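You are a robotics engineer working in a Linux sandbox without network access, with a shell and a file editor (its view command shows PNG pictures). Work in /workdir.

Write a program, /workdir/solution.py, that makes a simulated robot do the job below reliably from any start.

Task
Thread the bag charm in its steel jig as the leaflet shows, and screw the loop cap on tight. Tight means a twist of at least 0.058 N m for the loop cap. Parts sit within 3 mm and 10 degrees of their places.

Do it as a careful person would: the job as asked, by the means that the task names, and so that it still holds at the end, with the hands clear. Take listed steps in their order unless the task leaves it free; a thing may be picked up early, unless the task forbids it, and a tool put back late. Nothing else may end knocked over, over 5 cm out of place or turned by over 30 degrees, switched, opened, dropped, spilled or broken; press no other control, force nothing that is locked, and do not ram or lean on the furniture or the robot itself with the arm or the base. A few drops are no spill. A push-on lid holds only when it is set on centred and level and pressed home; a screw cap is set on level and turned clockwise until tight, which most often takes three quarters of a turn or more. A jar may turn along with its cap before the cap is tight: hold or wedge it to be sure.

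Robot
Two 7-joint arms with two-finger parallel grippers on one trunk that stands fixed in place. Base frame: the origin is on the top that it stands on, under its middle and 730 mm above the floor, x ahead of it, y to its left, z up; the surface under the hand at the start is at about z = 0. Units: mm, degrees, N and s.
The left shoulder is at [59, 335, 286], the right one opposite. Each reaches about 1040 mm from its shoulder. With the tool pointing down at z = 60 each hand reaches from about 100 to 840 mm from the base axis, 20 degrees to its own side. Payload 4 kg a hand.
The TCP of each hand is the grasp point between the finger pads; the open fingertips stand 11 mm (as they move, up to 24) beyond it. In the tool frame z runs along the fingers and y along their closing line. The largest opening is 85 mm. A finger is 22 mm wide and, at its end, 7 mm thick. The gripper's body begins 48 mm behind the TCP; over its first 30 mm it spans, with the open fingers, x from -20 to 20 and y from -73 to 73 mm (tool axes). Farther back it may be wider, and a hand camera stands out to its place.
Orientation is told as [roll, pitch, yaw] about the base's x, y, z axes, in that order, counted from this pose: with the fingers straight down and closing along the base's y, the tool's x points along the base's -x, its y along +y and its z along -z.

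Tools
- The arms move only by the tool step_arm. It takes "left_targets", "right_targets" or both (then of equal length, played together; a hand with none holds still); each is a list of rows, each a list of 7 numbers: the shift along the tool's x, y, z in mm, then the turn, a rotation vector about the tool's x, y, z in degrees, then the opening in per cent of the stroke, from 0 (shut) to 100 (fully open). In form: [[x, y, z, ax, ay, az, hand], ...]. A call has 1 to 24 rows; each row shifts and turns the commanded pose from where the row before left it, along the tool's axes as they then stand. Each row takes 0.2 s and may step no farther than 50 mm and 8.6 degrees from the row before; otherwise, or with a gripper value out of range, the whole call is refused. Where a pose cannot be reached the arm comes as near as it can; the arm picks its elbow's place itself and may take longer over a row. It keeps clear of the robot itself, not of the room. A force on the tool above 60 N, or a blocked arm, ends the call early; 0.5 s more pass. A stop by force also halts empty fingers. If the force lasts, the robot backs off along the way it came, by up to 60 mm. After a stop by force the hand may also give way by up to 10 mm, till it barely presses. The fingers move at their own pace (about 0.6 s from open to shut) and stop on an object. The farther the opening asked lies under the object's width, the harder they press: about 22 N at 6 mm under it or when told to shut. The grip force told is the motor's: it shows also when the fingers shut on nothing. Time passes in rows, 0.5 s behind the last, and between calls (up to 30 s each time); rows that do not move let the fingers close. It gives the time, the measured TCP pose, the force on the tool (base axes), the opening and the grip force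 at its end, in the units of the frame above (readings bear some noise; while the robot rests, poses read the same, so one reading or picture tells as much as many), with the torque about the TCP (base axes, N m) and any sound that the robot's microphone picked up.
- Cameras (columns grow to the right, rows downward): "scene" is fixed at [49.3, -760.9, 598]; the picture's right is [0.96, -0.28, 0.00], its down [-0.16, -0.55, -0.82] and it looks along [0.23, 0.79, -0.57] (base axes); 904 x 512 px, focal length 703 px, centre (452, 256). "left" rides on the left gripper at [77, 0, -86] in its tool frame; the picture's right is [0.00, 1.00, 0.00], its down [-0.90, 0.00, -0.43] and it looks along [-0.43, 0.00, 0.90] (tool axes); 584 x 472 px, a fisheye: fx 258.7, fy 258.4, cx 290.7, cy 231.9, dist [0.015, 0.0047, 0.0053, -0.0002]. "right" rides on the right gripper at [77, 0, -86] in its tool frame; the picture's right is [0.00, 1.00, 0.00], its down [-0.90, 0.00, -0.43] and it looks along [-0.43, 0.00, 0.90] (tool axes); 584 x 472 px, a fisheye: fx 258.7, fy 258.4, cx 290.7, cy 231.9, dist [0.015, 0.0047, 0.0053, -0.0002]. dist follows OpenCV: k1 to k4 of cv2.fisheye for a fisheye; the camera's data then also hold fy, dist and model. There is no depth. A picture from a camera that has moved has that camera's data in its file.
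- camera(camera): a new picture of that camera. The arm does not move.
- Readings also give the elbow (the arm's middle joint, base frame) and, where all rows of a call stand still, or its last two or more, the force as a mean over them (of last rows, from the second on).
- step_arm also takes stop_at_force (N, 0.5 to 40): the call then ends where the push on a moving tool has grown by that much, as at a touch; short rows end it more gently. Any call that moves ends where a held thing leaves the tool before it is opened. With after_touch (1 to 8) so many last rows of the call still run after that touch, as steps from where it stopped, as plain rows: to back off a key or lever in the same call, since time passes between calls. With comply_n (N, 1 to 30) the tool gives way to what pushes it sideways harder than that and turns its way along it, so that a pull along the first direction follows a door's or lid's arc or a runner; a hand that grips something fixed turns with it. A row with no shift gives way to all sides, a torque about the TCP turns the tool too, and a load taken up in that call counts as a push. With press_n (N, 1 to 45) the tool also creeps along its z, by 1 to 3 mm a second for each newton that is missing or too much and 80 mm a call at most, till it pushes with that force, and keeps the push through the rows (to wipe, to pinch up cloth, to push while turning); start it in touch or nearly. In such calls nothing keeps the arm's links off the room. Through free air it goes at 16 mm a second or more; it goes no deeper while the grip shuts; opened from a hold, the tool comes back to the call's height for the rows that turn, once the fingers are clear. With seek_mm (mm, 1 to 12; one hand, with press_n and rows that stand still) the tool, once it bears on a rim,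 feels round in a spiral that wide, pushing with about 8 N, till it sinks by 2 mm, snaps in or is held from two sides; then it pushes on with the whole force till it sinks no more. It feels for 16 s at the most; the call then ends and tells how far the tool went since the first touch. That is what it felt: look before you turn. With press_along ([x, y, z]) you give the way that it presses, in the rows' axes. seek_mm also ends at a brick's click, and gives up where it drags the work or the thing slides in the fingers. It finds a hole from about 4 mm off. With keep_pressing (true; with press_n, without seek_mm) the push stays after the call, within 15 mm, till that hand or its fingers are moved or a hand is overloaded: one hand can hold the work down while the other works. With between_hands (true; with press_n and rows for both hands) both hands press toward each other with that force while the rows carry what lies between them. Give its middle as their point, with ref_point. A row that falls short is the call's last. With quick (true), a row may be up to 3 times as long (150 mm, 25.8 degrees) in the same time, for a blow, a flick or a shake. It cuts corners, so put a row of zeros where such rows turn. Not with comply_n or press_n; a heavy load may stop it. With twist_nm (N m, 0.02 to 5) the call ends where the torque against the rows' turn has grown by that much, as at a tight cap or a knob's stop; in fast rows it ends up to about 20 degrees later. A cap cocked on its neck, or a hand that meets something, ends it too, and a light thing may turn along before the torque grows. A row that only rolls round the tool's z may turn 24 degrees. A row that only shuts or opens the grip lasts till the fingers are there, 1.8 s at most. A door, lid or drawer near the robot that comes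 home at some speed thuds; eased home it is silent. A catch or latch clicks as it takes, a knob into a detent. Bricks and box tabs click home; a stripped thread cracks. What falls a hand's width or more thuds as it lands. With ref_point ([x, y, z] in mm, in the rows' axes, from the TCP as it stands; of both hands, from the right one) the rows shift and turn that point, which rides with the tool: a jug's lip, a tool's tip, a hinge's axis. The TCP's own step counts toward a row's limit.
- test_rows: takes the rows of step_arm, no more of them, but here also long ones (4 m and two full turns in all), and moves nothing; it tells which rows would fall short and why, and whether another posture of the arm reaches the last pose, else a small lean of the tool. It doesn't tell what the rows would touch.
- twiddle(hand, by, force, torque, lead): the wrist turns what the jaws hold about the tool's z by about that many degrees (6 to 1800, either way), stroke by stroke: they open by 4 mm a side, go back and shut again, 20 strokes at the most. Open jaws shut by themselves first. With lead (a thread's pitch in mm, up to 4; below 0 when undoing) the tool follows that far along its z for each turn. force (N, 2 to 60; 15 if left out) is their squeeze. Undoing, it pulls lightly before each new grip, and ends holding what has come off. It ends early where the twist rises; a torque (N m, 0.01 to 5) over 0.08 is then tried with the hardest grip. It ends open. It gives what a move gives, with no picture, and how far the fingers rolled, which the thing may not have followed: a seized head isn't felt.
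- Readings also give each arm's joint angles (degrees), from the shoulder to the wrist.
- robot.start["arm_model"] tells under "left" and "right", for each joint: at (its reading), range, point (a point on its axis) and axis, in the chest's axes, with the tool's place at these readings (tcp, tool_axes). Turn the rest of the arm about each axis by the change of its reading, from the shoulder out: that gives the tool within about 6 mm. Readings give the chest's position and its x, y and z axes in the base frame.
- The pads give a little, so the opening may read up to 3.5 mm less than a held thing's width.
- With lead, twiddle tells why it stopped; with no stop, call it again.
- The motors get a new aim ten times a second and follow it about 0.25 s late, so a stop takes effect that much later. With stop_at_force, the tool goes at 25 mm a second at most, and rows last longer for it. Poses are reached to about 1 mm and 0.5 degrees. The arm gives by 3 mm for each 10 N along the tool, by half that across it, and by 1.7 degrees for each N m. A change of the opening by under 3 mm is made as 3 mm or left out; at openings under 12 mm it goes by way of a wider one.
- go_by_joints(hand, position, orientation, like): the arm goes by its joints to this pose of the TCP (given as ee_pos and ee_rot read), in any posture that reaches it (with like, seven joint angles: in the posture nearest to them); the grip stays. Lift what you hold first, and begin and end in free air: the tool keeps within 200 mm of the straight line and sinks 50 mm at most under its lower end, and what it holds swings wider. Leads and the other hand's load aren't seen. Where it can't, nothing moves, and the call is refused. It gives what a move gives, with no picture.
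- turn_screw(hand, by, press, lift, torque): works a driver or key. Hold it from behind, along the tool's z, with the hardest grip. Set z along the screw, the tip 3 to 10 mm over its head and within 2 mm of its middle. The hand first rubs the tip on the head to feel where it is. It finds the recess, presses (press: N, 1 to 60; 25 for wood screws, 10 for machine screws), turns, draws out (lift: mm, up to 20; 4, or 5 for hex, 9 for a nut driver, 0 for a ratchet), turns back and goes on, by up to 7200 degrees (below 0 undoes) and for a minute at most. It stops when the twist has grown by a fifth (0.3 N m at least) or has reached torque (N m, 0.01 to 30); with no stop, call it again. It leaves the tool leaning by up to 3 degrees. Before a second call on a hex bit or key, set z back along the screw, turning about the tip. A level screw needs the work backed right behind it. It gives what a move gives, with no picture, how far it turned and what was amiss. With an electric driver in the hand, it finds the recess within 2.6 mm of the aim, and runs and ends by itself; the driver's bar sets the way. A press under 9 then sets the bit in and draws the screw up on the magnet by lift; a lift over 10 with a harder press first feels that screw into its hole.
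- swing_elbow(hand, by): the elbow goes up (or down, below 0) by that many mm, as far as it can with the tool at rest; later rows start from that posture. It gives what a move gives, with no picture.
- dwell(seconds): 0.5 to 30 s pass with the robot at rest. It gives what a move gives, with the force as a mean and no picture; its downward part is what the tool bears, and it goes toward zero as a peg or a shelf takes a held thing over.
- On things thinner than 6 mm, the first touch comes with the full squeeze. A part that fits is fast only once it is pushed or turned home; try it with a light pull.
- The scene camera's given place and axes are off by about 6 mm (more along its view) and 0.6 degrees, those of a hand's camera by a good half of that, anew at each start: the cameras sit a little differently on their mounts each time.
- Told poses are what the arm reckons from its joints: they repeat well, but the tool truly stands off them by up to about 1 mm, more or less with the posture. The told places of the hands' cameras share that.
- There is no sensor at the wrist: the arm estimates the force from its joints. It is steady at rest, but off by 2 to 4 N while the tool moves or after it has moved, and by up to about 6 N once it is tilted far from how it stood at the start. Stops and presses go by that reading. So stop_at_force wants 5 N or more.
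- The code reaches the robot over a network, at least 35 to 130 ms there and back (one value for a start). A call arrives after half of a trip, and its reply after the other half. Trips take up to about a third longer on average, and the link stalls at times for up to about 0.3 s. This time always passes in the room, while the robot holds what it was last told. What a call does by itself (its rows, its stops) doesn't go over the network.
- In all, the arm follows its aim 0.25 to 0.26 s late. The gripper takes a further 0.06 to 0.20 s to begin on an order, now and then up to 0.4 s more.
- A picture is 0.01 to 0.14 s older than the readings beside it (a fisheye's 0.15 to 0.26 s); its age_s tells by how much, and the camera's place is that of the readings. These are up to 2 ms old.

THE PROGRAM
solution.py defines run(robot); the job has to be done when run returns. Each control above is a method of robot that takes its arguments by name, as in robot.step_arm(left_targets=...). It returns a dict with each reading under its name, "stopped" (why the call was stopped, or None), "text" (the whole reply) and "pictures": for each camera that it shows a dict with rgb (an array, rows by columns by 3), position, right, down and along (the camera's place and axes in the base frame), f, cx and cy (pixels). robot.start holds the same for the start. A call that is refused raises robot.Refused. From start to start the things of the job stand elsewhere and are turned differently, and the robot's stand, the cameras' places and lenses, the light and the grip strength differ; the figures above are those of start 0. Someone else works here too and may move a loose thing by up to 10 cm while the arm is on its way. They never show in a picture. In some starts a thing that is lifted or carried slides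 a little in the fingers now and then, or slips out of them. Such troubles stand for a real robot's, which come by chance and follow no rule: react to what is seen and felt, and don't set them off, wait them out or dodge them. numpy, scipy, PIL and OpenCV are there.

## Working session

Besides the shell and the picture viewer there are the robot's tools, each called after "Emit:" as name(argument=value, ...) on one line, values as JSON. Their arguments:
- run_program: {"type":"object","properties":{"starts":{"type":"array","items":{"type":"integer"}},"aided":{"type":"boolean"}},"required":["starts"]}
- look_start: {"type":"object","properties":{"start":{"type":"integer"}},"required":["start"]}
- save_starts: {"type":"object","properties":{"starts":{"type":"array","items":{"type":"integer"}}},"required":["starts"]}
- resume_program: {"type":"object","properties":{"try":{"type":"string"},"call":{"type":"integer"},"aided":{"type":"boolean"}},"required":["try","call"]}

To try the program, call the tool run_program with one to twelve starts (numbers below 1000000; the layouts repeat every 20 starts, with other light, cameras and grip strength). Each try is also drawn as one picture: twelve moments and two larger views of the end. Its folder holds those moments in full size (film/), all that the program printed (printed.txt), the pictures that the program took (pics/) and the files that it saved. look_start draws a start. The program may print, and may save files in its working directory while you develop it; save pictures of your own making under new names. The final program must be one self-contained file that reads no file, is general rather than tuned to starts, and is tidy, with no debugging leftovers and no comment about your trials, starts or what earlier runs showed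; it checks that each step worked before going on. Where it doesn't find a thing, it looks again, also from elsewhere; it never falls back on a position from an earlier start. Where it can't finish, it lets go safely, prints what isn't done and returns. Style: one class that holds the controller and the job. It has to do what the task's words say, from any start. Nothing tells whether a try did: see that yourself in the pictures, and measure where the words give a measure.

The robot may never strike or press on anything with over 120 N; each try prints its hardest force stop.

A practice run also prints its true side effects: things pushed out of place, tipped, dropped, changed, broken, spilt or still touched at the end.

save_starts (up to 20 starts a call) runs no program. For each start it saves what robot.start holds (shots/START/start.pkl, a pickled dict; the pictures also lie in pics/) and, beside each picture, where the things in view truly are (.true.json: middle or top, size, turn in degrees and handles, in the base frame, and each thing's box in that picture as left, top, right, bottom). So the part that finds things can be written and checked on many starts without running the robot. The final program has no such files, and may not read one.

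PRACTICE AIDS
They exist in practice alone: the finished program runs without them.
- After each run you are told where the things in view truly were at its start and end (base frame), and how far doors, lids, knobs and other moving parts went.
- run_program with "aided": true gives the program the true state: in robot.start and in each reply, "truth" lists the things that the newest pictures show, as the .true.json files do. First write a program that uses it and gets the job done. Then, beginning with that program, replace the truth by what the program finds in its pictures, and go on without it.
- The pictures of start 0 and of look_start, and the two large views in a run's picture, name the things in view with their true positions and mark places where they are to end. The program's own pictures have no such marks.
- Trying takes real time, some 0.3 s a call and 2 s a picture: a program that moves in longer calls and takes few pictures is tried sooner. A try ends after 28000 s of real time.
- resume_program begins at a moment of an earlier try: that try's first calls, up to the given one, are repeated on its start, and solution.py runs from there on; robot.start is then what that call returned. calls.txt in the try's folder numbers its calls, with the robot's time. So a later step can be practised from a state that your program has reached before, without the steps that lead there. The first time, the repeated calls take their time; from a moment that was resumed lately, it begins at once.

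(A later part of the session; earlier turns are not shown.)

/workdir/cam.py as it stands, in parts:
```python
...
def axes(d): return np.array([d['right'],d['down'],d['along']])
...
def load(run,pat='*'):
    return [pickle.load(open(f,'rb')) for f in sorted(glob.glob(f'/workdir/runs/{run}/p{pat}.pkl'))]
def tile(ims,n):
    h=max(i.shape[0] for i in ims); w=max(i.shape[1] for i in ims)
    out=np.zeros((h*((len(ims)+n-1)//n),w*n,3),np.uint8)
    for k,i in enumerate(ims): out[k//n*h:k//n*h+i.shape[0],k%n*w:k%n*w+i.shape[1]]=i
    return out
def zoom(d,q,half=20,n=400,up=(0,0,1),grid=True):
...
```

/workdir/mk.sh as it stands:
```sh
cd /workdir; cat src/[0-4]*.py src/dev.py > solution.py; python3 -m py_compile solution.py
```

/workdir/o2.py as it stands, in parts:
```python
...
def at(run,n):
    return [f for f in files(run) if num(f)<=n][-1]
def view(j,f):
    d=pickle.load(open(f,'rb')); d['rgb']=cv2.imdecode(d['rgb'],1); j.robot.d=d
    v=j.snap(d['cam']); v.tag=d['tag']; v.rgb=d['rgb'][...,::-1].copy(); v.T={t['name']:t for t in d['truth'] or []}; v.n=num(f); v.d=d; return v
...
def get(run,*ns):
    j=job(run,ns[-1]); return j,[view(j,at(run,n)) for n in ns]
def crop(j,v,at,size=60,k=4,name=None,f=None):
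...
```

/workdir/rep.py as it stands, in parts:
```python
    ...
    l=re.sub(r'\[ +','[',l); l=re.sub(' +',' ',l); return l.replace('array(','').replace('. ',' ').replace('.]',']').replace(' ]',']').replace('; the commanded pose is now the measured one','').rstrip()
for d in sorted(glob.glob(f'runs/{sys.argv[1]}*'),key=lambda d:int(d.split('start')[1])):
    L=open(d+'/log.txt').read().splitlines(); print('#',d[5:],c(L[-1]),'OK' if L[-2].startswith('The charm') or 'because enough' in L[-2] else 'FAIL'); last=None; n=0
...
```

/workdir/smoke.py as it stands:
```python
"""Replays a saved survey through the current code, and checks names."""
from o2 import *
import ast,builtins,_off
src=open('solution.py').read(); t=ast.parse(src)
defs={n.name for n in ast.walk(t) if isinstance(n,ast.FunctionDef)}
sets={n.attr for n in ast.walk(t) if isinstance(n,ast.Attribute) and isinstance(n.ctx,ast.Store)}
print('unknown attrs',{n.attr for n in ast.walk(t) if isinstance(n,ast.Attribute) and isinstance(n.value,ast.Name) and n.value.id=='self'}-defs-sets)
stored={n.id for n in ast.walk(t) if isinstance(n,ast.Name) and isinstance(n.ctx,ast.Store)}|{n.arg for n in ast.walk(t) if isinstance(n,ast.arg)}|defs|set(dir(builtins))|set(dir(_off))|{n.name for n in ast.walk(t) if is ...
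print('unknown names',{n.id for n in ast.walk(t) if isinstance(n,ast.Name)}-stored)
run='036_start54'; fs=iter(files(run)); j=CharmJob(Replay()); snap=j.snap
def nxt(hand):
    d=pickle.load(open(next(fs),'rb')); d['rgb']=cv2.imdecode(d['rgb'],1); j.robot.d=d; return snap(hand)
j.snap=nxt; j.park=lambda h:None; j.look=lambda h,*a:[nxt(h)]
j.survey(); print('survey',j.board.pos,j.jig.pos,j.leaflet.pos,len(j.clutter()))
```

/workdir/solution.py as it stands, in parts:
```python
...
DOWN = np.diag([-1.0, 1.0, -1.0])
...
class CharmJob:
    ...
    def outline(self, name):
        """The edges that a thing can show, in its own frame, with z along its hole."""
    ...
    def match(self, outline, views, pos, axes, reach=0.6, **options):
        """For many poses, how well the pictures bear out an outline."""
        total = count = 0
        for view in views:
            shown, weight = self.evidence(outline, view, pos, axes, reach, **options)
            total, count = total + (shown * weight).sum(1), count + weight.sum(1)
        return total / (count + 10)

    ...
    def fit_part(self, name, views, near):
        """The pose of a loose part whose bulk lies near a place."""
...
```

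Emit:
run_program(starts=[140,141,142,143,144,145,146,147,148,149,150,151])

```text
start 140: the program ran to its end; ended at 1045 s after 449 calls; force stops 0; side effects: none; picture: runs/047_start140/film.png
truly, at the start (base frame, mm): charm bar middle [428.0, 116.0, 72.0], turned -90.0 degrees; wooden bead middle [361.0, -302.0, 8.0], turned -68.0 degrees; aluminium cube middle [227.0, 44.0, 7.0], turned -106.0 degrees; copper cube middle [184.0, 20.0, 7.0], turned -119.0 degrees; brass cube middle [168.0, -154.0, 7.0], turned -13.0 degrees; pink bead middle [413.0, 10.0, 14.0], turned -158.0 degrees; teal bead middle [202.0, -85.0, 8.0], turned -151.0 degrees; loop cap middle [294.0, 60.0, 16.0], turned 34.0 degrees; white bead middle [356.0, -164.0, 14.0], turned -90.0 degrees; leaflet middle [618.0, -32.0, 133.0], turned -91.0 degrees; beading jig middle [336.0, -9.0, 23.0], turned -90.0 degrees; black work board middle [356.0, -9.0, 12.0], turned -90.0 degrees; blue cloth middle [451.0, -469.0, 16.0], its own corners [[498.0, -569.0, 5.0], [446.0, -472.0, 1.0], [360.0, -358.0, 1.0], [518.0, -488.0, 1.0]], 26% lying open; purple bead middle [294.0, -104.0, 17.0], turned -90.0 degrees
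truly, at the end (base frame, mm): charm bar middle [336.0, -10.0, 84.0], turned -90.0 degrees; wooden bead middle [336.0, -9.0, 65.0], turned 2.0 degrees; aluminium cube middle [336.0, -11.0, 80.0], turned -90.0 degrees; copper cube middle [336.0, -10.0, 94.0], turned 0.0 degrees; brass cube middle [336.0, -10.0, 108.0], turned 90.0 degrees; pink bead middle [336.0, -10.0, 120.0], turned -143.0 degrees; teal bead middle [336.0, -10.0, 132.0], turned -171.0 degrees; loop cap middle [336.0, -10.0, 153.0], turned 93.0 degrees
The charm is threaded and its cap is tight.

start 141: the program ran to its end; ended at 1119 s after 451 calls; force stops 0; side effects: none; picture: runs/047_start141/film.png
truly, at the start (base frame, mm): charm bar middle [328.0, 116.0, 72.0], turned -90.0 degrees; wooden bead middle [92.0, 93.0, 8.0], turned -48.0 degrees; aluminium cube middle [186.0, 226.0, 7.0], turned 134.0 degrees; copper cube middle [266.0, 168.0, 16.0], turned -124.0 degrees; brass cube middle [92.0, -27.0, 7.0], turned 78.0 degrees; pink bead middle [56.0, -226.0, 5.0], turned 33.0 degrees; teal bead middle [45.0, 117.0, 8.0], turned -112.0 degrees; loop cap middle [292.0, 69.0, 16.0], turned -68.0 degrees; leaflet middle [499.0, -6.0, 133.0], turned -90.0 degrees; beading jig middle [236.0, -9.0, 23.0], turned -90.0 degrees; black work board middle [256.0, -9.0, 12.0], turned -90.0 degrees; purple bead middle [194.0, -104.0, 17.0], turned -90.0 degrees; white bead middle [256.0, -164.0, 14.0], turned -90.0 degrees
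truly, at the end (base frame, mm): charm bar middle [235.0, -10.0, 84.0], turned -89.0 degrees; wooden bead middle [236.0, -10.0, 65.0], turned -62.0 degrees; aluminium cube middle [235.0, -9.0, 80.0], turned -179.0 degrees; copper cube middle [235.0, -9.0, 94.0], turned 91.0 degrees; brass cube middle [235.0, -10.0, 108.0], turned -89.0 degrees; pink bead middle [235.0, -9.0, 120.0], turned -4.0 degrees; teal bead middle [235.0, -10.0, 132.0], turned 10.0 degrees; loop cap middle [235.0, -10.0, 153.0], turned -97.0 degrees
The charm is threaded and its cap is tight.

start 142: the program ran to its end; ended at 1045 s after 413 calls; force stops 0; side effects: none; picture: runs/047_start142/film.png
truly, at the start (base frame, mm): charm bar middle [378.0, 216.0, 72.0], turned -90.0 degrees; wooden bead middle [280.0, -140.0, 9.0], turned -177.0 degrees; aluminium cube middle [293.0, 353.0, 7.0], turned -4.0 degrees; copper cube middle [178.0, -59.0, 7.0], turned -75.0 degrees; brass cube middle [113.0, 96.0, 7.0], turned -15.0 degrees; pink bead middle [251.0, 373.0, 5.0], turned -9.0 degrees; teal bead middle [281.0, 268.0, 17.0], turned -80.0 degrees; loop cap middle [362.0, 101.0, 16.0], turned 104.0 degrees; beading jig middle [286.0, 91.0, 23.0], turned -90.0 degrees; leaflet middle [570.0, 65.0, 133.0], turned -88.0 degrees; black work board middle [306.0, 91.0, 12.0], turned -90.0 degrees; white bead middle [306.0, -64.0, 14.0], turned -90.0 degrees; purple bead middle [244.0, -4.0, 17.0], turned -90.0 degrees
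truly, at the end (base frame, mm): charm bar middle [286.0, 91.0, 84.0], turned -90.0 degrees; wooden bead middle [286.0, 91.0, 65.0], turned -131.0 degrees; aluminium cube middle [286.0, 92.0, 80.0], turned 1.0 degrees; copper cube middle [286.0, 92.0, 94.0], turned 1.0 degrees; brass cube middle [287.0, 91.0, 108.0], turned -88.0 degrees; pink bead middle [286.0, 92.0, 120.0], turned -99.0 degrees; teal bead middle [286.0, 92.0, 132.0], turned -158.0 degrees; loop cap middle [286.0, 91.0, 153.0], turned -88.0 degrees
The charm is threaded and its cap is tight.

start 143: the program ran to its end; ended at 1031 s after 441 calls; force stops 0; side effects: none; picture: runs/047_start143/film.png
truly, at the start (base frame, mm): charm bar middle [428.0, 116.0, 72.0], turned -90.0 degrees; wooden bead middle [173.0, -9.0, 8.0], turned 91.0 degrees; aluminium cube middle [298.0, -209.0, 7.0], turned -114.0 degrees; copper cube middle [107.0, -132.0, 7.0], turned -104.0 degrees; brass cube middle [201.0, 71.0, 7.0], turned 153.0 degrees; pink bead middle [393.0, -193.0, 14.0], turned 89.0 degrees; teal bead middle [270.0, 229.0, 8.0], turned -62.0 degrees; loop cap middle [441.0, 63.0, 16.0], turned -165.0 degrees; leaflet middle [609.0, 8.0, 133.0], turned -96.0 degrees; white bead middle [356.0, -164.0, 14.0], turned -90.0 degrees; purple bead middle [294.0, -104.0, 17.0], turned -90.0 degrees; beading jig middle [336.0, -9.0, 23.0], turned -90.0 degrees; black work board middle [356.0, -9.0, 12.0], turned -90.0 degrees; blue cloth middle [451.0, -469.0, 16.0], its own corners [[498.0, -569.0, 5.0], [446.0, -472.0, 1.0], [360.0, -358.0, 1.0], [518.0, -488.0, 1.0]], 26% lying open
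truly, at the end (base frame, mm): charm bar middle [336.0, -10.0, 84.0], turned -90.0 degrees; wooden bead middle [336.0, -10.0, 65.0], turned -103.0 degrees; aluminium cube middle [336.0, -9.0, 80.0], turned -4.0 degrees; copper cube middle [336.0, -10.0, 94.0], turned -2.0 degrees; brass cube middle [336.0, -10.0, 108.0], turned 179.0 degrees; pink bead middle [336.0, -10.0, 120.0], turned -165.0 degrees; teal bead middle [336.0, -10.0, 132.0], turned -6.0 degrees; loop cap middle [336.0, -10.0, 153.0], turned -106.0 degrees
The charm is threaded and its cap is tight.

start 144: the program ran to its end; ended at 1637 s after 648 calls; force stops 0; side effects: none; picture: runs/047_start144/film.png
truly, at the start (base frame, mm): charm bar middle [428.0, 116.0, 72.0], turned -90.0 degrees; wooden bead middle [237.0, 174.0, 9.0], turned 36.0 degrees; aluminium cube middle [274.0, -69.0, 16.0], turned 166.0 degrees; copper cube middle [204.0, -92.0, 7.0], turned 75.0 degrees; brass cube middle [233.0, 131.0, 7.0], turned -170.0 degrees; pink bead middle [334.0, 99.0, 14.0], turned -172.0 degrees; teal bead middle [508.0, -173.0, 8.0], turned 96.0 degrees; loop cap middle [384.0, -127.0, 16.0], turned -80.0 degrees; white bead middle [356.0, -164.0, 14.0], turned -90.0 degrees; purple bead middle [294.0, -104.0, 17.0], turned -90.0 degrees; leaflet middle [622.0, 15.0, 133.0], turned -89.0 degrees; beading jig middle [336.0, -9.0, 23.0], turned -90.0 degrees; black work board middle [356.0, -9.0, 12.0], turned -90.0 degrees; blue cloth middle [451.0, -468.0, 16.0], its own corners [[498.0, -569.0, 5.0], [446.0, -472.0, 1.0], [360.0, -358.0, 1.0], [518.0, -488.0, 1.0]], 26% lying open
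truly, at the end (base frame, mm): charm bar middle [336.0, -10.0, 84.0], turned -90.0 degrees; wooden bead middle [336.0, -10.0, 65.0], turned -25.0 degrees; aluminium cube middle [335.0, -9.0, 80.0], turned -180.0 degrees; copper cube middle [335.0, -10.0, 94.0], turned 90.0 degrees; brass cube middle [335.0, -10.0, 108.0], turned -88.0 degrees; pink bead middle [335.0, -9.0, 120.0], turned 78.0 degrees; teal bead middle [335.0, -10.0, 132.0], turned -106.0 degrees; loop cap middle [336.0, -10.0, 153.0], turned 93.0 degrees
pink bead: it is not in its place
pink bead: it is not in its place
loop cap: the part has slipped from the fingers
The charm is threaded and its cap is tight.

start 145: the program ran to its end; ended at 1208 s after 489 calls; force stops 0; side effects: none; picture: runs/047_start145/film.png
truly, at the start (base frame, mm): charm bar middle [378.0, 166.0, 72.0], turned -90.0 degrees; wooden bead middle [158.0, -22.0, 8.0], turned 124.0 degrees; aluminium cube middle [252.0, 293.0, 7.0], turned 41.0 degrees; copper cube middle [373.0, 43.0, 16.0], turned -136.0 degrees; brass cube middle [385.0, -132.0, 16.0], turned -63.0 degrees; pink bead middle [103.0, 198.0, 5.0], turned 16.0 degrees; teal bead middle [109.0, 61.0, 8.0], turned -22.0 degrees; loop cap middle [205.0, -166.0, 7.0], turned 92.0 degrees; leaflet middle [569.0, 30.0, 133.0], turned -91.0 degrees; beading jig middle [286.0, 41.0, 23.0], turned -90.0 degrees; black work board middle [306.0, 41.0, 12.0], turned -90.0 degrees; white bead middle [306.0, -114.0, 14.0], turned -90.0 degrees; purple bead middle [244.0, -54.0, 17.0], turned -90.0 degrees
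truly, at the end (base frame, mm): charm bar middle [286.0, 42.0, 84.0], turned -90.0 degrees; wooden bead middle [286.0, 42.0, 65.0], turned 43.0 degrees; aluminium cube middle [286.0, 42.0, 80.0], turned 90.0 degrees; copper cube middle [286.0, 42.0, 94.0], turned 179.0 degrees; brass cube middle [287.0, 41.0, 108.0], turned -179.0 degrees; pink bead middle [287.0, 42.0, 120.0], turned 70.0 degrees; teal bead middle [287.0, 42.0, 132.0], turned 159.0 degrees; loop cap middle [286.0, 42.0, 153.0], turned 92.0 degrees
The charm is threaded and its cap is tight.

start 146: the program ran to its end; ended at 1165 s after 479 calls; force stops 0; side effects: none; picture: runs/047_start146/film.png
truly, at the start (base frame, mm): charm bar middle [328.0, 166.0, 72.0], turned -90.0 degrees; wooden bead middle [329.0, 34.0, 17.0], turned -129.0 degrees; aluminium cube middle [67.0, -112.0, 7.0], turned -9.0 degrees; copper cube middle [220.0, 305.0, 7.0], turned -71.0 degrees; brass cube middle [78.0, 85.0, 7.0], turned -148.0 degrees; pink bead middle [347.0, 237.0, 10.0], turned -159.0 degrees; teal bead middle [276.0, -59.0, 17.0], turned -151.0 degrees; loop cap middle [324.0, -140.0, 16.0], turned 31.0 degrees; leaflet middle [509.0, 88.0, 133.0], turned -86.0 degrees; white bead middle [256.0, -114.0, 14.0], turned -90.0 degrees; purple bead middle [194.0, -54.0, 17.0], turned -90.0 degrees; black work board middle [256.0, 41.0, 12.0], turned -90.0 degrees; beading jig middle [236.0, 41.0, 23.0], turned -90.0 degrees; blue cloth middle [351.0, -419.0, 16.0], its own corners [[398.0, -519.0, 5.0], [346.0, -422.0, 1.0], [260.0, -308.0, 1.0], [418.0, -438.0, 1.0]], 26% lying open
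truly, at the end (base frame, mm): charm bar middle [236.0, 41.0, 84.0], turned -90.0 degrees; wooden bead middle [236.0, 41.0, 65.0], turned -133.0 degrees; aluminium cube middle [236.0, 41.0, 80.0], turned 180.0 degrees; copper cube middle [236.0, 41.0, 94.0], turned 0.0 degrees; brass cube middle [236.0, 41.0, 108.0], turned 90.0 degrees; pink bead middle [236.0, 41.0, 120.0], turned -85.0 degrees; teal bead middle [236.0, 41.0, 132.0], turned 51.0 degrees; loop cap middle [236.0, 41.0, 153.0], turned -97.0 degrees
brass cube: the part has slipped from the fingers
The charm is threaded and its cap is tight.

start 147: the program ran to its end; ended at 1165 s after 482 calls; force stops 0; side effects: none; picture: runs/047_start147/film.png
truly, at the start (base frame, mm): charm bar middle [278.0, 166.0, 72.0], turned -90.0 degrees; wooden bead middle [311.0, -201.0, 8.0], turned 72.0 degrees; aluminium cube middle [81.0, 77.0, 7.0], turned -117.0 degrees; copper cube middle [103.0, -91.0, 16.0], turned 70.0 degrees; brass cube middle [119.0, 42.0, 16.0], turned -58.0 degrees; pink bead middle [132.0, 260.0, 5.0], turned 98.0 degrees; teal bead middle [284.0, -106.0, 17.0], turned -141.0 degrees; loop cap middle [274.0, 74.0, 16.0], turned -1.0 degrees; leaflet middle [451.0, 76.0, 133.0], turned -85.0 degrees; white bead middle [206.0, -114.0, 14.0], turned -90.0 degrees; black work board middle [206.0, 41.0, 12.0], turned -90.0 degrees; beading jig middle [186.0, 41.0, 23.0], turned -90.0 degrees; purple bead middle [144.0, -54.0, 17.0], turned -90.0 degrees
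truly, at the end (base frame, mm): charm bar middle [185.0, 41.0, 84.0], turned -90.0 degrees; wooden bead middle [185.0, 42.0, 65.0], turned 112.0 degrees; aluminium cube middle [185.0, 41.0, 80.0], turned -91.0 degrees; copper cube middle [185.0, 41.0, 94.0], turned -180.0 degrees; brass cube middle [185.0, 41.0, 108.0], turned 179.0 degrees; pink bead middle [185.0, 41.0, 120.0], turned 44.0 degrees; teal bead middle [185.0, 42.0, 132.0], turned 70.0 degrees; loop cap middle [185.0, 41.0, 153.0], turned 83.0 degrees
aluminium cube: something is in the way of the fingers
The charm is threaded and its cap is tight.

start 148: the program ran to its end; ended at 1291 s after 524 calls; force stops 0; side effects: none; picture: runs/047_start148/film.png
truly, at the start (base frame, mm): charm bar middle [278.0, 166.0, 72.0], turned -90.0 degrees; wooden bead middle [101.0, 51.0, 17.0], turned -49.0 degrees; aluminium cube middle [145.0, 246.0, 7.0], turned 135.0 degrees; copper cube middle [34.0, 92.0, 7.0], turned -156.0 degrees; brass cube middle [161.0, -215.0, 7.0], turned 44.0 degrees; pink bead middle [196.0, 257.0, 5.0], turned -108.0 degrees; teal bead middle [125.0, 159.0, 17.0], turned 103.0 degrees; loop cap middle [64.0, -173.0, 7.0], turned -19.0 degrees; leaflet middle [453.0, 49.0, 133.0], turned -83.0 degrees; beading jig middle [186.0, 41.0, 23.0], turned -90.0 degrees; black work board middle [206.0, 41.0, 12.0], turned -90.0 degrees; white bead middle [206.0, -114.0, 14.0], turned -90.0 degrees; purple bead middle [144.0, -54.0, 17.0], turned -90.0 degrees
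truly, at the end (base frame, mm): charm bar middle [185.0, 42.0, 84.0], turned -92.0 degrees; wooden bead middle [185.0, 41.0, 65.0], turned -43.0 degrees; aluminium cube middle [186.0, 42.0, 80.0], turned 178.0 degrees; copper cube middle [185.0, 42.0, 94.0], turned 88.0 degrees; brass cube middle [186.0, 42.0, 108.0], turned 177.0 degrees; pink bead middle [186.0, 42.0, 120.0], turned 110.0 degrees; teal bead middle [186.0, 42.0, 132.0], turned -146.0 degrees; loop cap middle [185.0, 42.0, 153.0], turned 103.0 degrees
aluminium cube: something is in the way of the fingers
The charm is threaded and its cap is tight.

start 149: the program ran to its end; ended at 1115 s after 454 calls; force stops 0; side effects: none; picture: runs/047_start149/film.png
truly, at the start (base frame, mm): charm bar middle [278.0, 66.0, 72.0], turned -90.0 degrees; wooden bead middle [246.0, 7.0, 17.0], turned -116.0 degrees; aluminium cube middle [242.0, 126.0, 16.0], turned 134.0 degrees; copper cube middle [175.0, -328.0, 7.0], turned 50.0 degrees; brass cube middle [287.0, -30.0, 16.0], turned -177.0 degrees; pink bead middle [302.0, 200.0, 5.0], turned 175.0 degrees; teal bead middle [325.0, -70.0, 8.0], turned 83.0 degrees; loop cap middle [320.0, -254.0, 7.0], turned 180.0 degrees; leaflet middle [462.0, -101.0, 133.0], turned -86.0 degrees; white bead middle [206.0, -214.0, 14.0], turned -90.0 degrees
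truly, at the end (base frame, mm): charm bar middle [185.0, -59.0, 84.0], turned -92.0 degrees; wooden bead middle [186.0, -60.0, 65.0], turned -164.0 degrees; aluminium cube middle [185.0, -60.0, 80.0], turned 178.0 degrees; copper cube middle [186.0, -60.0, 94.0], turned 178.0 degrees; brass cube middle [186.0, -60.0, 108.0], turned 88.0 degrees; pink bead middle [185.0, -60.0, 120.0], turned 46.0 degrees; teal bead middle [185.0, -59.0, 132.0], turned -67.0 degrees; loop cap middle [185.0, -59.0, 153.0], turned -87.0 degrees
The charm is threaded and its cap is tight.

start 150: the program ran to its end; ended at 963 s after 410 calls; force stops 0; side effects: none; picture: runs/047_start150/film.png
truly, at the start (base frame, mm): charm bar middle [428.0, 166.0, 72.0], turned -90.0 degrees; wooden bead middle [452.0, 51.0, 17.0], turned 93.0 degrees; aluminium cube middle [215.0, 130.0, 7.0], turned -50.0 degrees; copper cube middle [244.0, -187.0, 7.0], turned -119.0 degrees; brass cube middle [424.0, -119.0, 16.0], turned -55.0 degrees; pink bead middle [414.0, -8.0, 14.0], turned 60.0 degrees; teal bead middle [374.0, 160.0, 17.0], turned -46.0 degrees; loop cap middle [260.0, 194.0, 16.0], turned -17.0 degrees; white bead middle [356.0, -114.0, 14.0], turned -90.0 degrees; purple bead middle [294.0, -54.0, 17.0], turned -90.0 degrees; beading jig middle [336.0, 41.0, 23.0], turned -90.0 degrees; black work board middle [356.0, 41.0, 12.0], turned -90.0 degrees; leaflet middle [605.0, 47.0, 133.0], turned -97.0 degrees
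truly, at the end (base frame, mm): charm bar middle [335.0, 41.0, 84.0], turned -90.0 degrees; wooden bead middle [336.0, 41.0, 65.0], turned 54.0 degrees; aluminium cube middle [335.0, 41.0, 80.0], turned -90.0 degrees; copper cube middle [335.0, 41.0, 94.0], turned -180.0 degrees; brass cube middle [335.0, 42.0, 108.0], turned -90.0 degrees; pink bead middle [335.0, 42.0, 120.0], turned 150.0 degrees; teal bead middle [335.0, 42.0, 132.0], turned 156.0 degrees; loop cap middle [335.0, 41.0, 153.0], turned -88.0 degrees
The charm is threaded and its cap is tight.

start 151: the program ran to its end; ended at 1078 s after 448 calls; force stops 0; side effects: none; picture: runs/047_start151/film.png
truly, at the start (base frame, mm): charm bar middle [378.0, 166.0, 72.0], turned -90.0 degrees; wooden bead middle [365.0, -79.0, 17.0], turned -83.0 degrees; aluminium cube middle [112.0, 171.0, 7.0], turned -143.0 degrees; copper cube middle [275.0, 210.0, 16.0], turned -94.0 degrees; brass cube middle [360.0, 79.0, 16.0], turned 172.0 degrees; pink bead middle [387.0, 33.0, 14.0], turned -140.0 degrees; teal bead middle [362.0, -35.0, 17.0], turned 57.0 degrees; loop cap middle [174.0, 146.0, 7.0], turned -117.0 degrees; leaflet middle [549.0, 33.0, 133.0], turned -85.0 degrees; white bead middle [306.0, -114.0, 14.0], turned -90.0 degrees; beading jig middle [286.0, 41.0, 23.0], turned -90.0 degrees; purple bead middle [244.0, -54.0, 17.0], turned -90.0 degrees; black work board middle [306.0, 41.0, 12.0], turned -90.0 degrees
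truly, at the end (base frame, mm): charm bar middle [286.0, 42.0, 84.0], turned -91.0 degrees; wooden bead middle [285.0, 41.0, 65.0], turned 55.0 degrees; aluminium cube middle [285.0, 41.0, 80.0], turned 90.0 degrees; copper cube middle [285.0, 41.0, 94.0], turned 90.0 degrees; brass cube middle [285.0, 41.0, 108.0], turned 180.0 degrees; pink bead middle [285.0, 41.0, 120.0], turned -2.0 degrees; teal bead middle [285.0, 41.0, 132.0], turned 179.0 degrees; loop cap middle [286.0, 42.0, 153.0], turned 93.0 degrees
The charm is threaded and its cap is tight.
```

```bash
cd /workdir && cp solution.py good_047.py; ls runs/047_start147 runs/047_start147/film | head -40; ls runs/047_start147/pics | wc -l; ls runs/047_start147/pics | tail -6
```

```text
runs/047_start147:
calls.txt
film
film.png
pics
printed.txt
solution.py

runs/047_start147/film:
00_0s.png
01_53s.png
02_93s.png
03_118s.png
04_172s.png
05_253s.png
06_375s.png
07_523s.png
08_737s.png
09_861s.png
10_1017s.png
11_1165s.png
178
511_left.json
511_left.png
530_left.json
530_left.png
534_left.json
534_left.png
```

View /workdir/runs/047_start147/film.png

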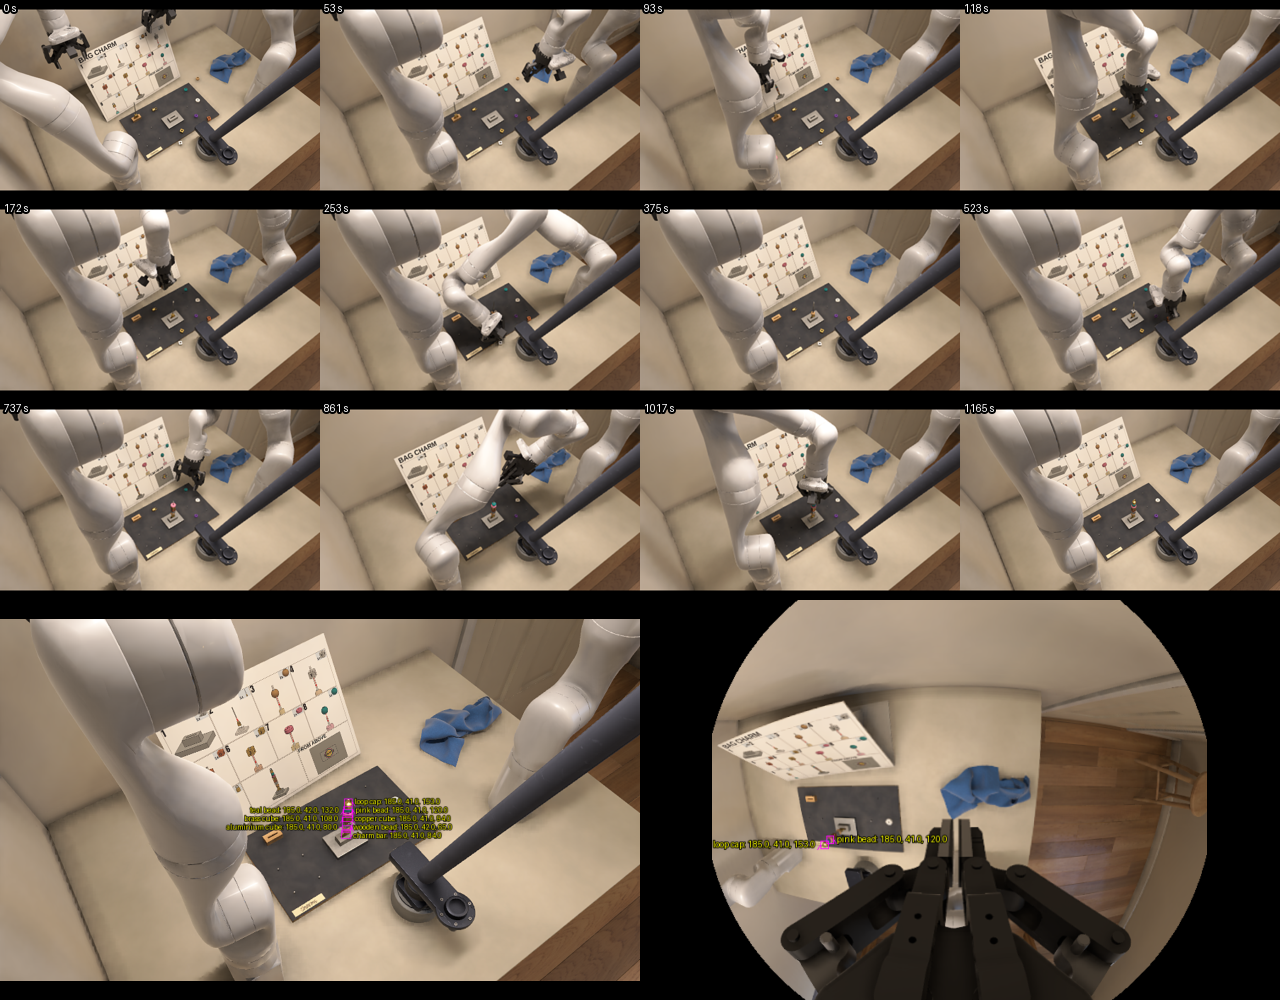

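```bash
cd /workdir && sed -n 1,40p cam.py; python3 - <<'E'
import json
print(json.load(open('/workdir/runs/047_start147/pics/534_left.json')))
E
```

```text
import numpy as np, cv2, pickle, glob
def axes(d): return np.array([d['right'],d['down'],d['along']])
def project(d,P):
    P=np.asarray(P,float); Q=(P-np.array(d['position']))@axes(d).T
    if d.get('model')=='fisheye':
        r=np.hypot(Q[...,0],Q[...,1])+1e-12; th=np.arctan2(r,Q[...,2]); k=d['dist']
        td=th*(1+k[0]*th**2+k[1]*th**4+k[2]*th**6+k[3]*th**8)
        return np.stack([d['cx']+d['f']*td*Q[...,0]/r,d['cy']+d['fy']*td*Q[...,1]/r],-1)
    return np.stack([d['cx']+d['f']*Q[...,0]/Q[...,2],d['cy']+d['f']*Q[...,1]/Q[...,2]],-1)
def warp(d,P):
    uv=project(d,P).astype(np.float32)
    return cv2.remap(np.asarray(d['rgb'])[...,::-1].copy(),uv[...,0],uv[...,1],cv2.INTER_CUBIC)
def load(run,pat='*'):
    return [pickle.load(open(f,'rb')) for f in sorted(glob.glob(f'/workdir/runs/{run}/p{pat}.pkl'))]
def tile(ims,n):
    h=max(i.shape[0] for i in ims); w=max(i.shape[1] for i in ims)
    out=np.zeros((h*((len(ims)+n-1)//n),w*n,3),np.uint8)
    for k,i in enumerate(ims): out[k//n*h:k//n*h+i.shape[0],k%n*w:k%n*w+i.shape[1]]=i
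    return out
def zoom(d,q,half=20,n=400,up=(0,0,1),grid=True):
    q=np.array(q,float); v=q-np.array(d['position']); v/=np.linalg.norm(v)
    up=np.array(up,float)
    if abs(v@up)>0.97: up=np.array([1.,0,0])
    r=np.cross(v,up); r/=np.linalg.norm(r); dn=np.cross(v,r)
    a,b=np.meshgrid(np.linspace(-half,half,n),np.linspace(-half,half,n))
    im=warp(d,q+a[...,None]*r+b[...,None]*dn)
    if grid:
        for k in range(-int(half),int(half)+1):
            x=int(round((k+half)/(2*half)*(n-1))); L=10 if k%5==0 else 4
            im[:L,x]=(0,255,0); im[x,:L]=(0,255,0)
    return im
def ray(d,uv):
    x,y=(uv[0]-d['cx'])/d['f'],(uv[1]-d['cy'])/d.get('fy',d['f'])
    if d.get('model')=='fisheye':
        td=np.hypot(x,y)+1e-12; th=td; k=d['dist']
        for _ in range(8): th=td/(1+k[0]*th**2+k[1]*th**4+k[2]*th**6+k[3]*th**8)
        v=np.array([x/td*np.sin(th),y/td*np.sin(th),np.cos(th)])
    else: v=np.array([x,y,1])
    v=v@axes(d); return np.array(d['position']),v/np.linalg.norm(v)
def onz(d,uv,z):
{'position': [119.6, -34.5, 295.1], 'right': [-1.0, 0.0038, 0.0007], 'down': [0.0036, 0.9039, 0.4278], 'along': [0.0009, 0.4278, -0.9039], 'f': 258.7, 'cx': 290.7, 'cy': 231.9, 'fy': 258.4, 'dist': [0.015, 0.0047, 0.0053, -0.0002], 'model': 'fisheye', 'age_s': 0.222}
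```

```bash
cd /workdir && cat > endv.py <<'E'
import sys,glob,json,numpy as np,cv2
from cam import *
J={0:(336,-9),1:(236,-9),2:(286,91),3:(336,-9),4:(336,-9),5:(286,41),6:(236,41),7:(186,41),8:(186,41),9:(186,-59),10:(336,41),11:(286,41),12:(236,91),13:(286,-59),14:(186,41),15:(236,-59),16:(236,-9),17:(286,41),18:(236,-59),19:(286,41)}
ims=[]
for r in sorted(glob.glob(f'runs/{sys.argv[1]}*'),key=lambda d:int(d.split('start')[1])):
    s=int(r.split('start')[1]); q=np.array([*J[s%20],150.]); pick=None
    for f in sorted(glob.glob(r+'/pics/*.json'),key=lambda f:int(f.split('/')[-1].split('_')[0])):
        d=json.load(open(f)); v=np.array(d['position'])-q
        if d.get('model')=='fisheye' and abs(np.linalg.norm(v)-200)<8 and np.hypot(*v[:2])>85 and -v@d['along']>175: pick=f,d
    if not pick: print('none',s); continue
    f,d=pick; d['rgb']=cv2.imread(f[:-4]+'png')[...,::-1]
    im=zoom(d,q-(0,0,42),half=45,n=500,grid=False)[:,150:350].copy(); im=(255*(im/255)**.8).astype(np.uint8)
    cv2.putText(im,str(s),(2,14),0,0.5,(0,255,255)); ims.append(im)
cv2.imwrite('v.png',tile(ims,6))
E
python3 endv.py 047
```

```text
none 145
none 151
```

View /workdir/v.png

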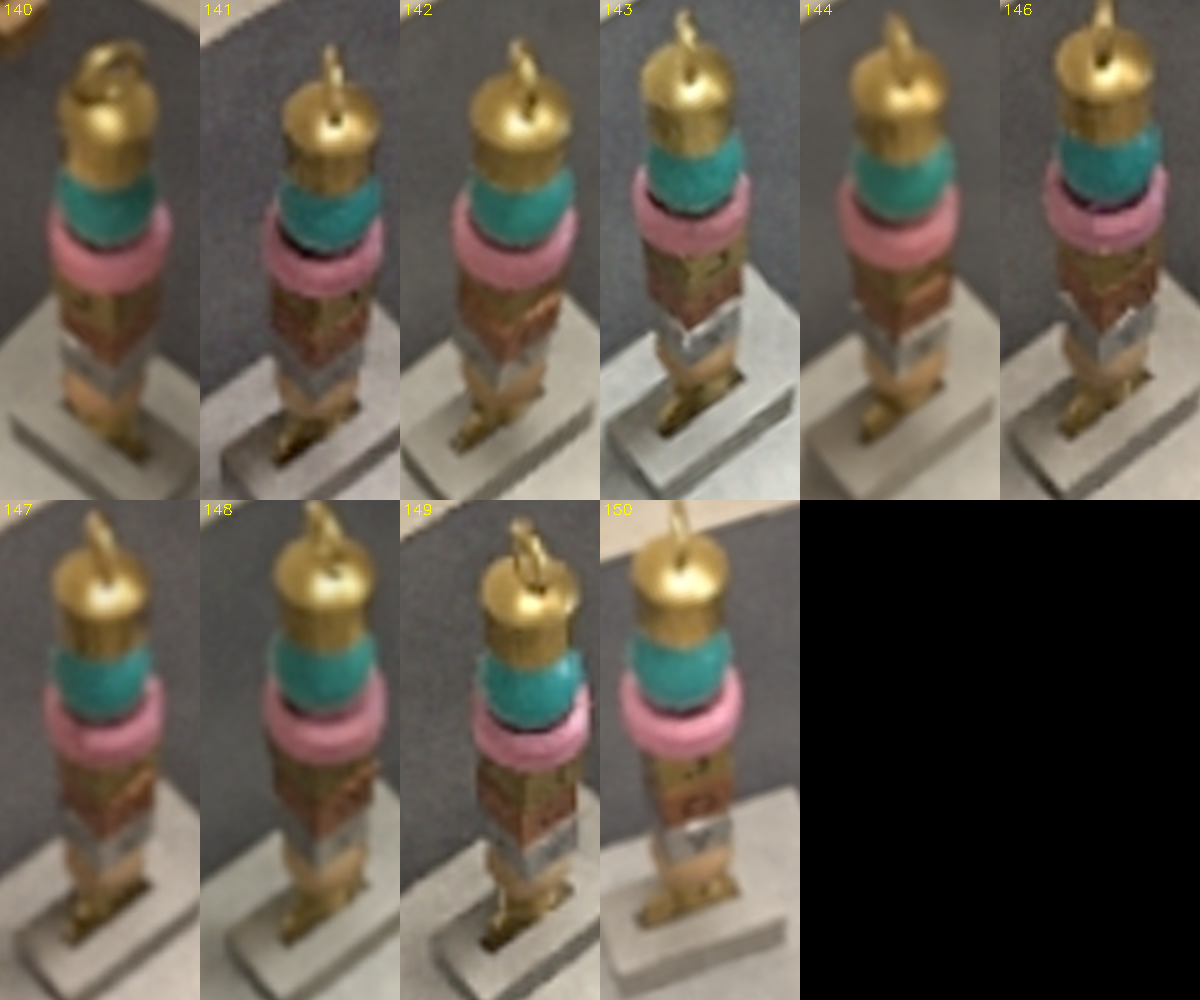

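```bash
cd /workdir && for f in runs/0{3[4-9],4[2-6]}*/log.txt; do awk '/== /{n=$4" "$5} /shows seated True/ && (n=="aluminium cube"||n=="brass cube"){print n, ($NF>90?"UPSIDE-DOWN":"upright")}' $f; done | sort | uniq -c; grep -l "in the way" runs/0{3,4}*/log.txt runs/04*/printed.txt; bash mk.sh; python3 smoke.py
```

```text
      2 aluminium cube UPSIDE-DOWN
     47 aluminium cube upright
     43 brass cube upright
runs/034_start43/log.txt
runs/036_start63/log.txt
runs/039_start68/log.txt
runs/039_start70/log.txt
runs/042_start68/log.txt
runs/042_start69/log.txt
runs/044_start56/log.txt
runs/047_start147/printed.txt
runs/047_start148/printed.txt
unknown attrs {'KEEP'}
unknown names {'contextlib', 'pickle', 'Spy', 'Dev', 'time', 'traceback'}
survey [205.8   41.87   0.  ] [185.87  41.98   0.  ] [365.11  91.05   0.  ] 10
```

```bash
cd /workdir && for f in runs/0{3[4-9],4[2-6]}*/log.txt; do awk -v f=$f '/== /{n=$4" "$5} /shows seated True/ && (n=="aluminium cube") && $NF>90{print f}' $f; done > a0.txt; for f in $(cat a0.txt); do echo $f; awk '/== alum/{p=1} /== copper/{p=0} p' $f | grep -v "fit pink\|shows locate" | tail -n 16 | cut -c1-180; done
```

```text
runs/038_start54/log.txt
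355 827 == aluminium cube
394 934   fit aluminium cube [384, 389, 394] [ 52.6 112.3   7. ] m 1.29 tilt 0 yaw -107 err [0.6 0.3 0. ] T yaw 73 tilt 0
394 934   plan inf 0.2s
396 946   plan 0.3 right seat [ 0.   0.  18.5] z [-0.  0. -1.] gap 30.0 0.3s
401 954   hover [ 52.5 111.6   7. ] m 1.86 tilt 0 yaw -108 err [ 0.5 -0.4  0. ] T yaw 73 tilt 0
410 970   SETDOWN PLACED [-20.  -12.4  29. ] 16
aluminium cube: placed
451 1062   fit aluminium cube [443, 447, 451] [144.6  17.3  16. ] m 1.74 tilt 0 yaw -92 err [0.6 0.3 0. ] T yaw 176 tilt 180
451 1062   plan 13.7 left seat [ 7.   0.  21.5] z [ 0.  0. -1.] gap 20.0 0.3s
452 1070   plan 12.9 right seat [ 7.   0.  21.5] z [ 0.  0. -1.] gap 20.0 0.3s
457 1079   hover [144.1  16.9  16. ] m 2.03 tilt 0 yaw -92 err [ 0.1 -0.1  0. ] T yaw 176 tilt 180
468 1095   bar tip [ 0.  -0.5] m 1.39 jig [185.6  41.3] 0.1 1.58 [186.  41.  84.] T yaw 90 tilt 0
468 1095   held [ 7.1  0.  21.1] -> [ 7. -0. 21.] turn [ 0.  2. -0.] m 1.24 true [ 7.1  0.4 20.6] T yaw -89 tilt 180
470 1102   pecks [  0.1   0.  -11.2]
477 1117   shows seated True col 1.00 [185.9  41.2  80. ] m 1.20 tilt 0 yaw 0 err [-0.1  0.2  0. ] T yaw -90 tilt 180
runs/038_start58/log.txt
255 620   plan 3.2 left seat [ 3.4  0.  20.4] z [-0.1  0.2 -1. ] gap 30.0 0.6s
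260 628   hover [ 98.6 -29.6   7. ] m 1.46 tilt 0 yaw 31 err [-0.4 -0.6  0. ] T yaw -59 tilt 0
269 645   SETDOWN PLACED [-20.1  11.9  29. ] 6
aluminium cube: placed
313 772   fit aluminium cube [305, 309, 313] [190.9 -40.   16. ] m 1.72 tilt 0 yaw -101 err [-0.1 -0.   0. ] T yaw 170 tilt 180
313 772   plan inf 0.2s
314 780   plan inf 0.2s
326 804   NUDGE [190.9 -40.   16. ] (array([195.,  -8.,  16.]), 'T yaw 168 tilt 180')
339 835   fit aluminium cube [331, 335, 339] [194.3  -8.5  16. ] m 1.67 tilt 0 yaw -99 err [-0.7 -0.5  0. ] T yaw 168 tilt 180
339 835   plan 0.6 right seat [ 0.   0.  18.5] z [-0. -0. -1.] gap 30.0 0.3s
340 846   plan 1.1 left seat [ 0.   0.  18.5] z [-0. -0. -1.] gap 30.0 0.3s
345 854   hover [194.8  -9.   16. ] m 1.78 tilt 0 yaw -101 err [-0.2 -1.   0. ] T yaw 168 tilt 180
357 876   bar tip [-0.3  0.4] m 1.18 jig [236.5 -59.3] 0.2 1.46 [236. -59.  84.] T yaw -90 tilt 0
357 876   held [ 0.1  0.  18.3] -> [-0.1 -0.  18.2] turn [ 0.   1.1 -0. ] m 1.68 true [-0.1  0.9 20.2] T yaw 0 tilt 180
359 883   pecks [  0.4  -0.2 -11.2]
366 897   shows seated True col 0.94 [235.8 -59.1  79.9] m 1.36 tilt 0 yaw -1 err [-0.2 -1.1 -0.1] T yaw 0 tilt 180
```

```bash
cd /workdir && ls runs/038_start54 | head -3; diff <(sed -n '/def fit_part/,/def refit/p' runs/038_start54/solution.py) <(sed -n '/def fit_part/,/def refit/p' solution.py); cat > ud.py <<'E'
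from o2 import *
for run,ns,near in (('038_start54',(443,447,451),(144.6,17.3,16)),('038_start58',(305,309,313),(190.9,-40,16)),('038_start58',(331,335,339),(194.3,-8.5,16))):
    j,vs=get(run,*ns); name='aluminium cube'
    for k in range(3):
        f=j.fit_part(name,vs,np.array(near,float))
        m=j.match(j.outline(name),vs,np.array([f.pos]*2),np.array([f.axes,f.axes@DOWN]))
        print(run,ns,'up %.2f'%f.axes[2,2],m)
E
python3 ud.py
```

```text
calls.txt
film.png
h0046.pkl
39c39
<         self.log('  shows', traceback.extract_stack()[-2].name, ok, 'col %.2f' % found.alike, self.desc(name, found) if len(views) == 1 or not ok else ''); return ok
---
>         self.log('  shows', traceback.extract_stack()[-2].name, ok, self.desc(name, found) if len(views) == 1 or not ok else ''); return ok
038_start54 (443, 447, 451) up 1.00 [1.77 1.75]
038_start54 (443, 447, 451) up 1.00 [1.77 1.76]
038_start54 (443, 447, 451) up 1.00 [1.77 1.76]
038_start58 (305, 309, 313) up 1.00 [1.8  1.78]
038_start58 (305, 309, 313) up 1.00 [1.8  1.78]
038_start58 (305, 309, 313) up 1.00 [1.8  1.78]
038_start58 (331, 335, 339) up 1.00 [1.75 1.7 ]
038_start58 (331, 335, 339) up 1.00 [1.75 1.7 ]
038_start58 (331, 335, 339) up 1.00 [1.75 1.7 ]
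```

```bash
cd /workdir && cat > ud.py <<'E'
from o2 import *
ims=[]
for run,ns,near,more in (('038_start54',(443,447,451),(144.6,17.3,16),(457,465,468,477)),('038_start58',(331,335,339),(194.3,-8.5,16),(345,354,357,366))):
    j,vs=get(run,*ns); name='aluminium cube'
    f=j.fit_part(name,vs,np.array(near,float))
    vs+=[view(j,at(run,n)) for n in more]
    ims+=[crop(j,v,v.T[name]['centre'],size=60,k=5) for v in vs]+[crop(j,vs[0],f.pos,60,5,name,f)]
cv2.imwrite('v.png',tile(ims,4))
E
python3 ud.py
```

```text
(no output)
```

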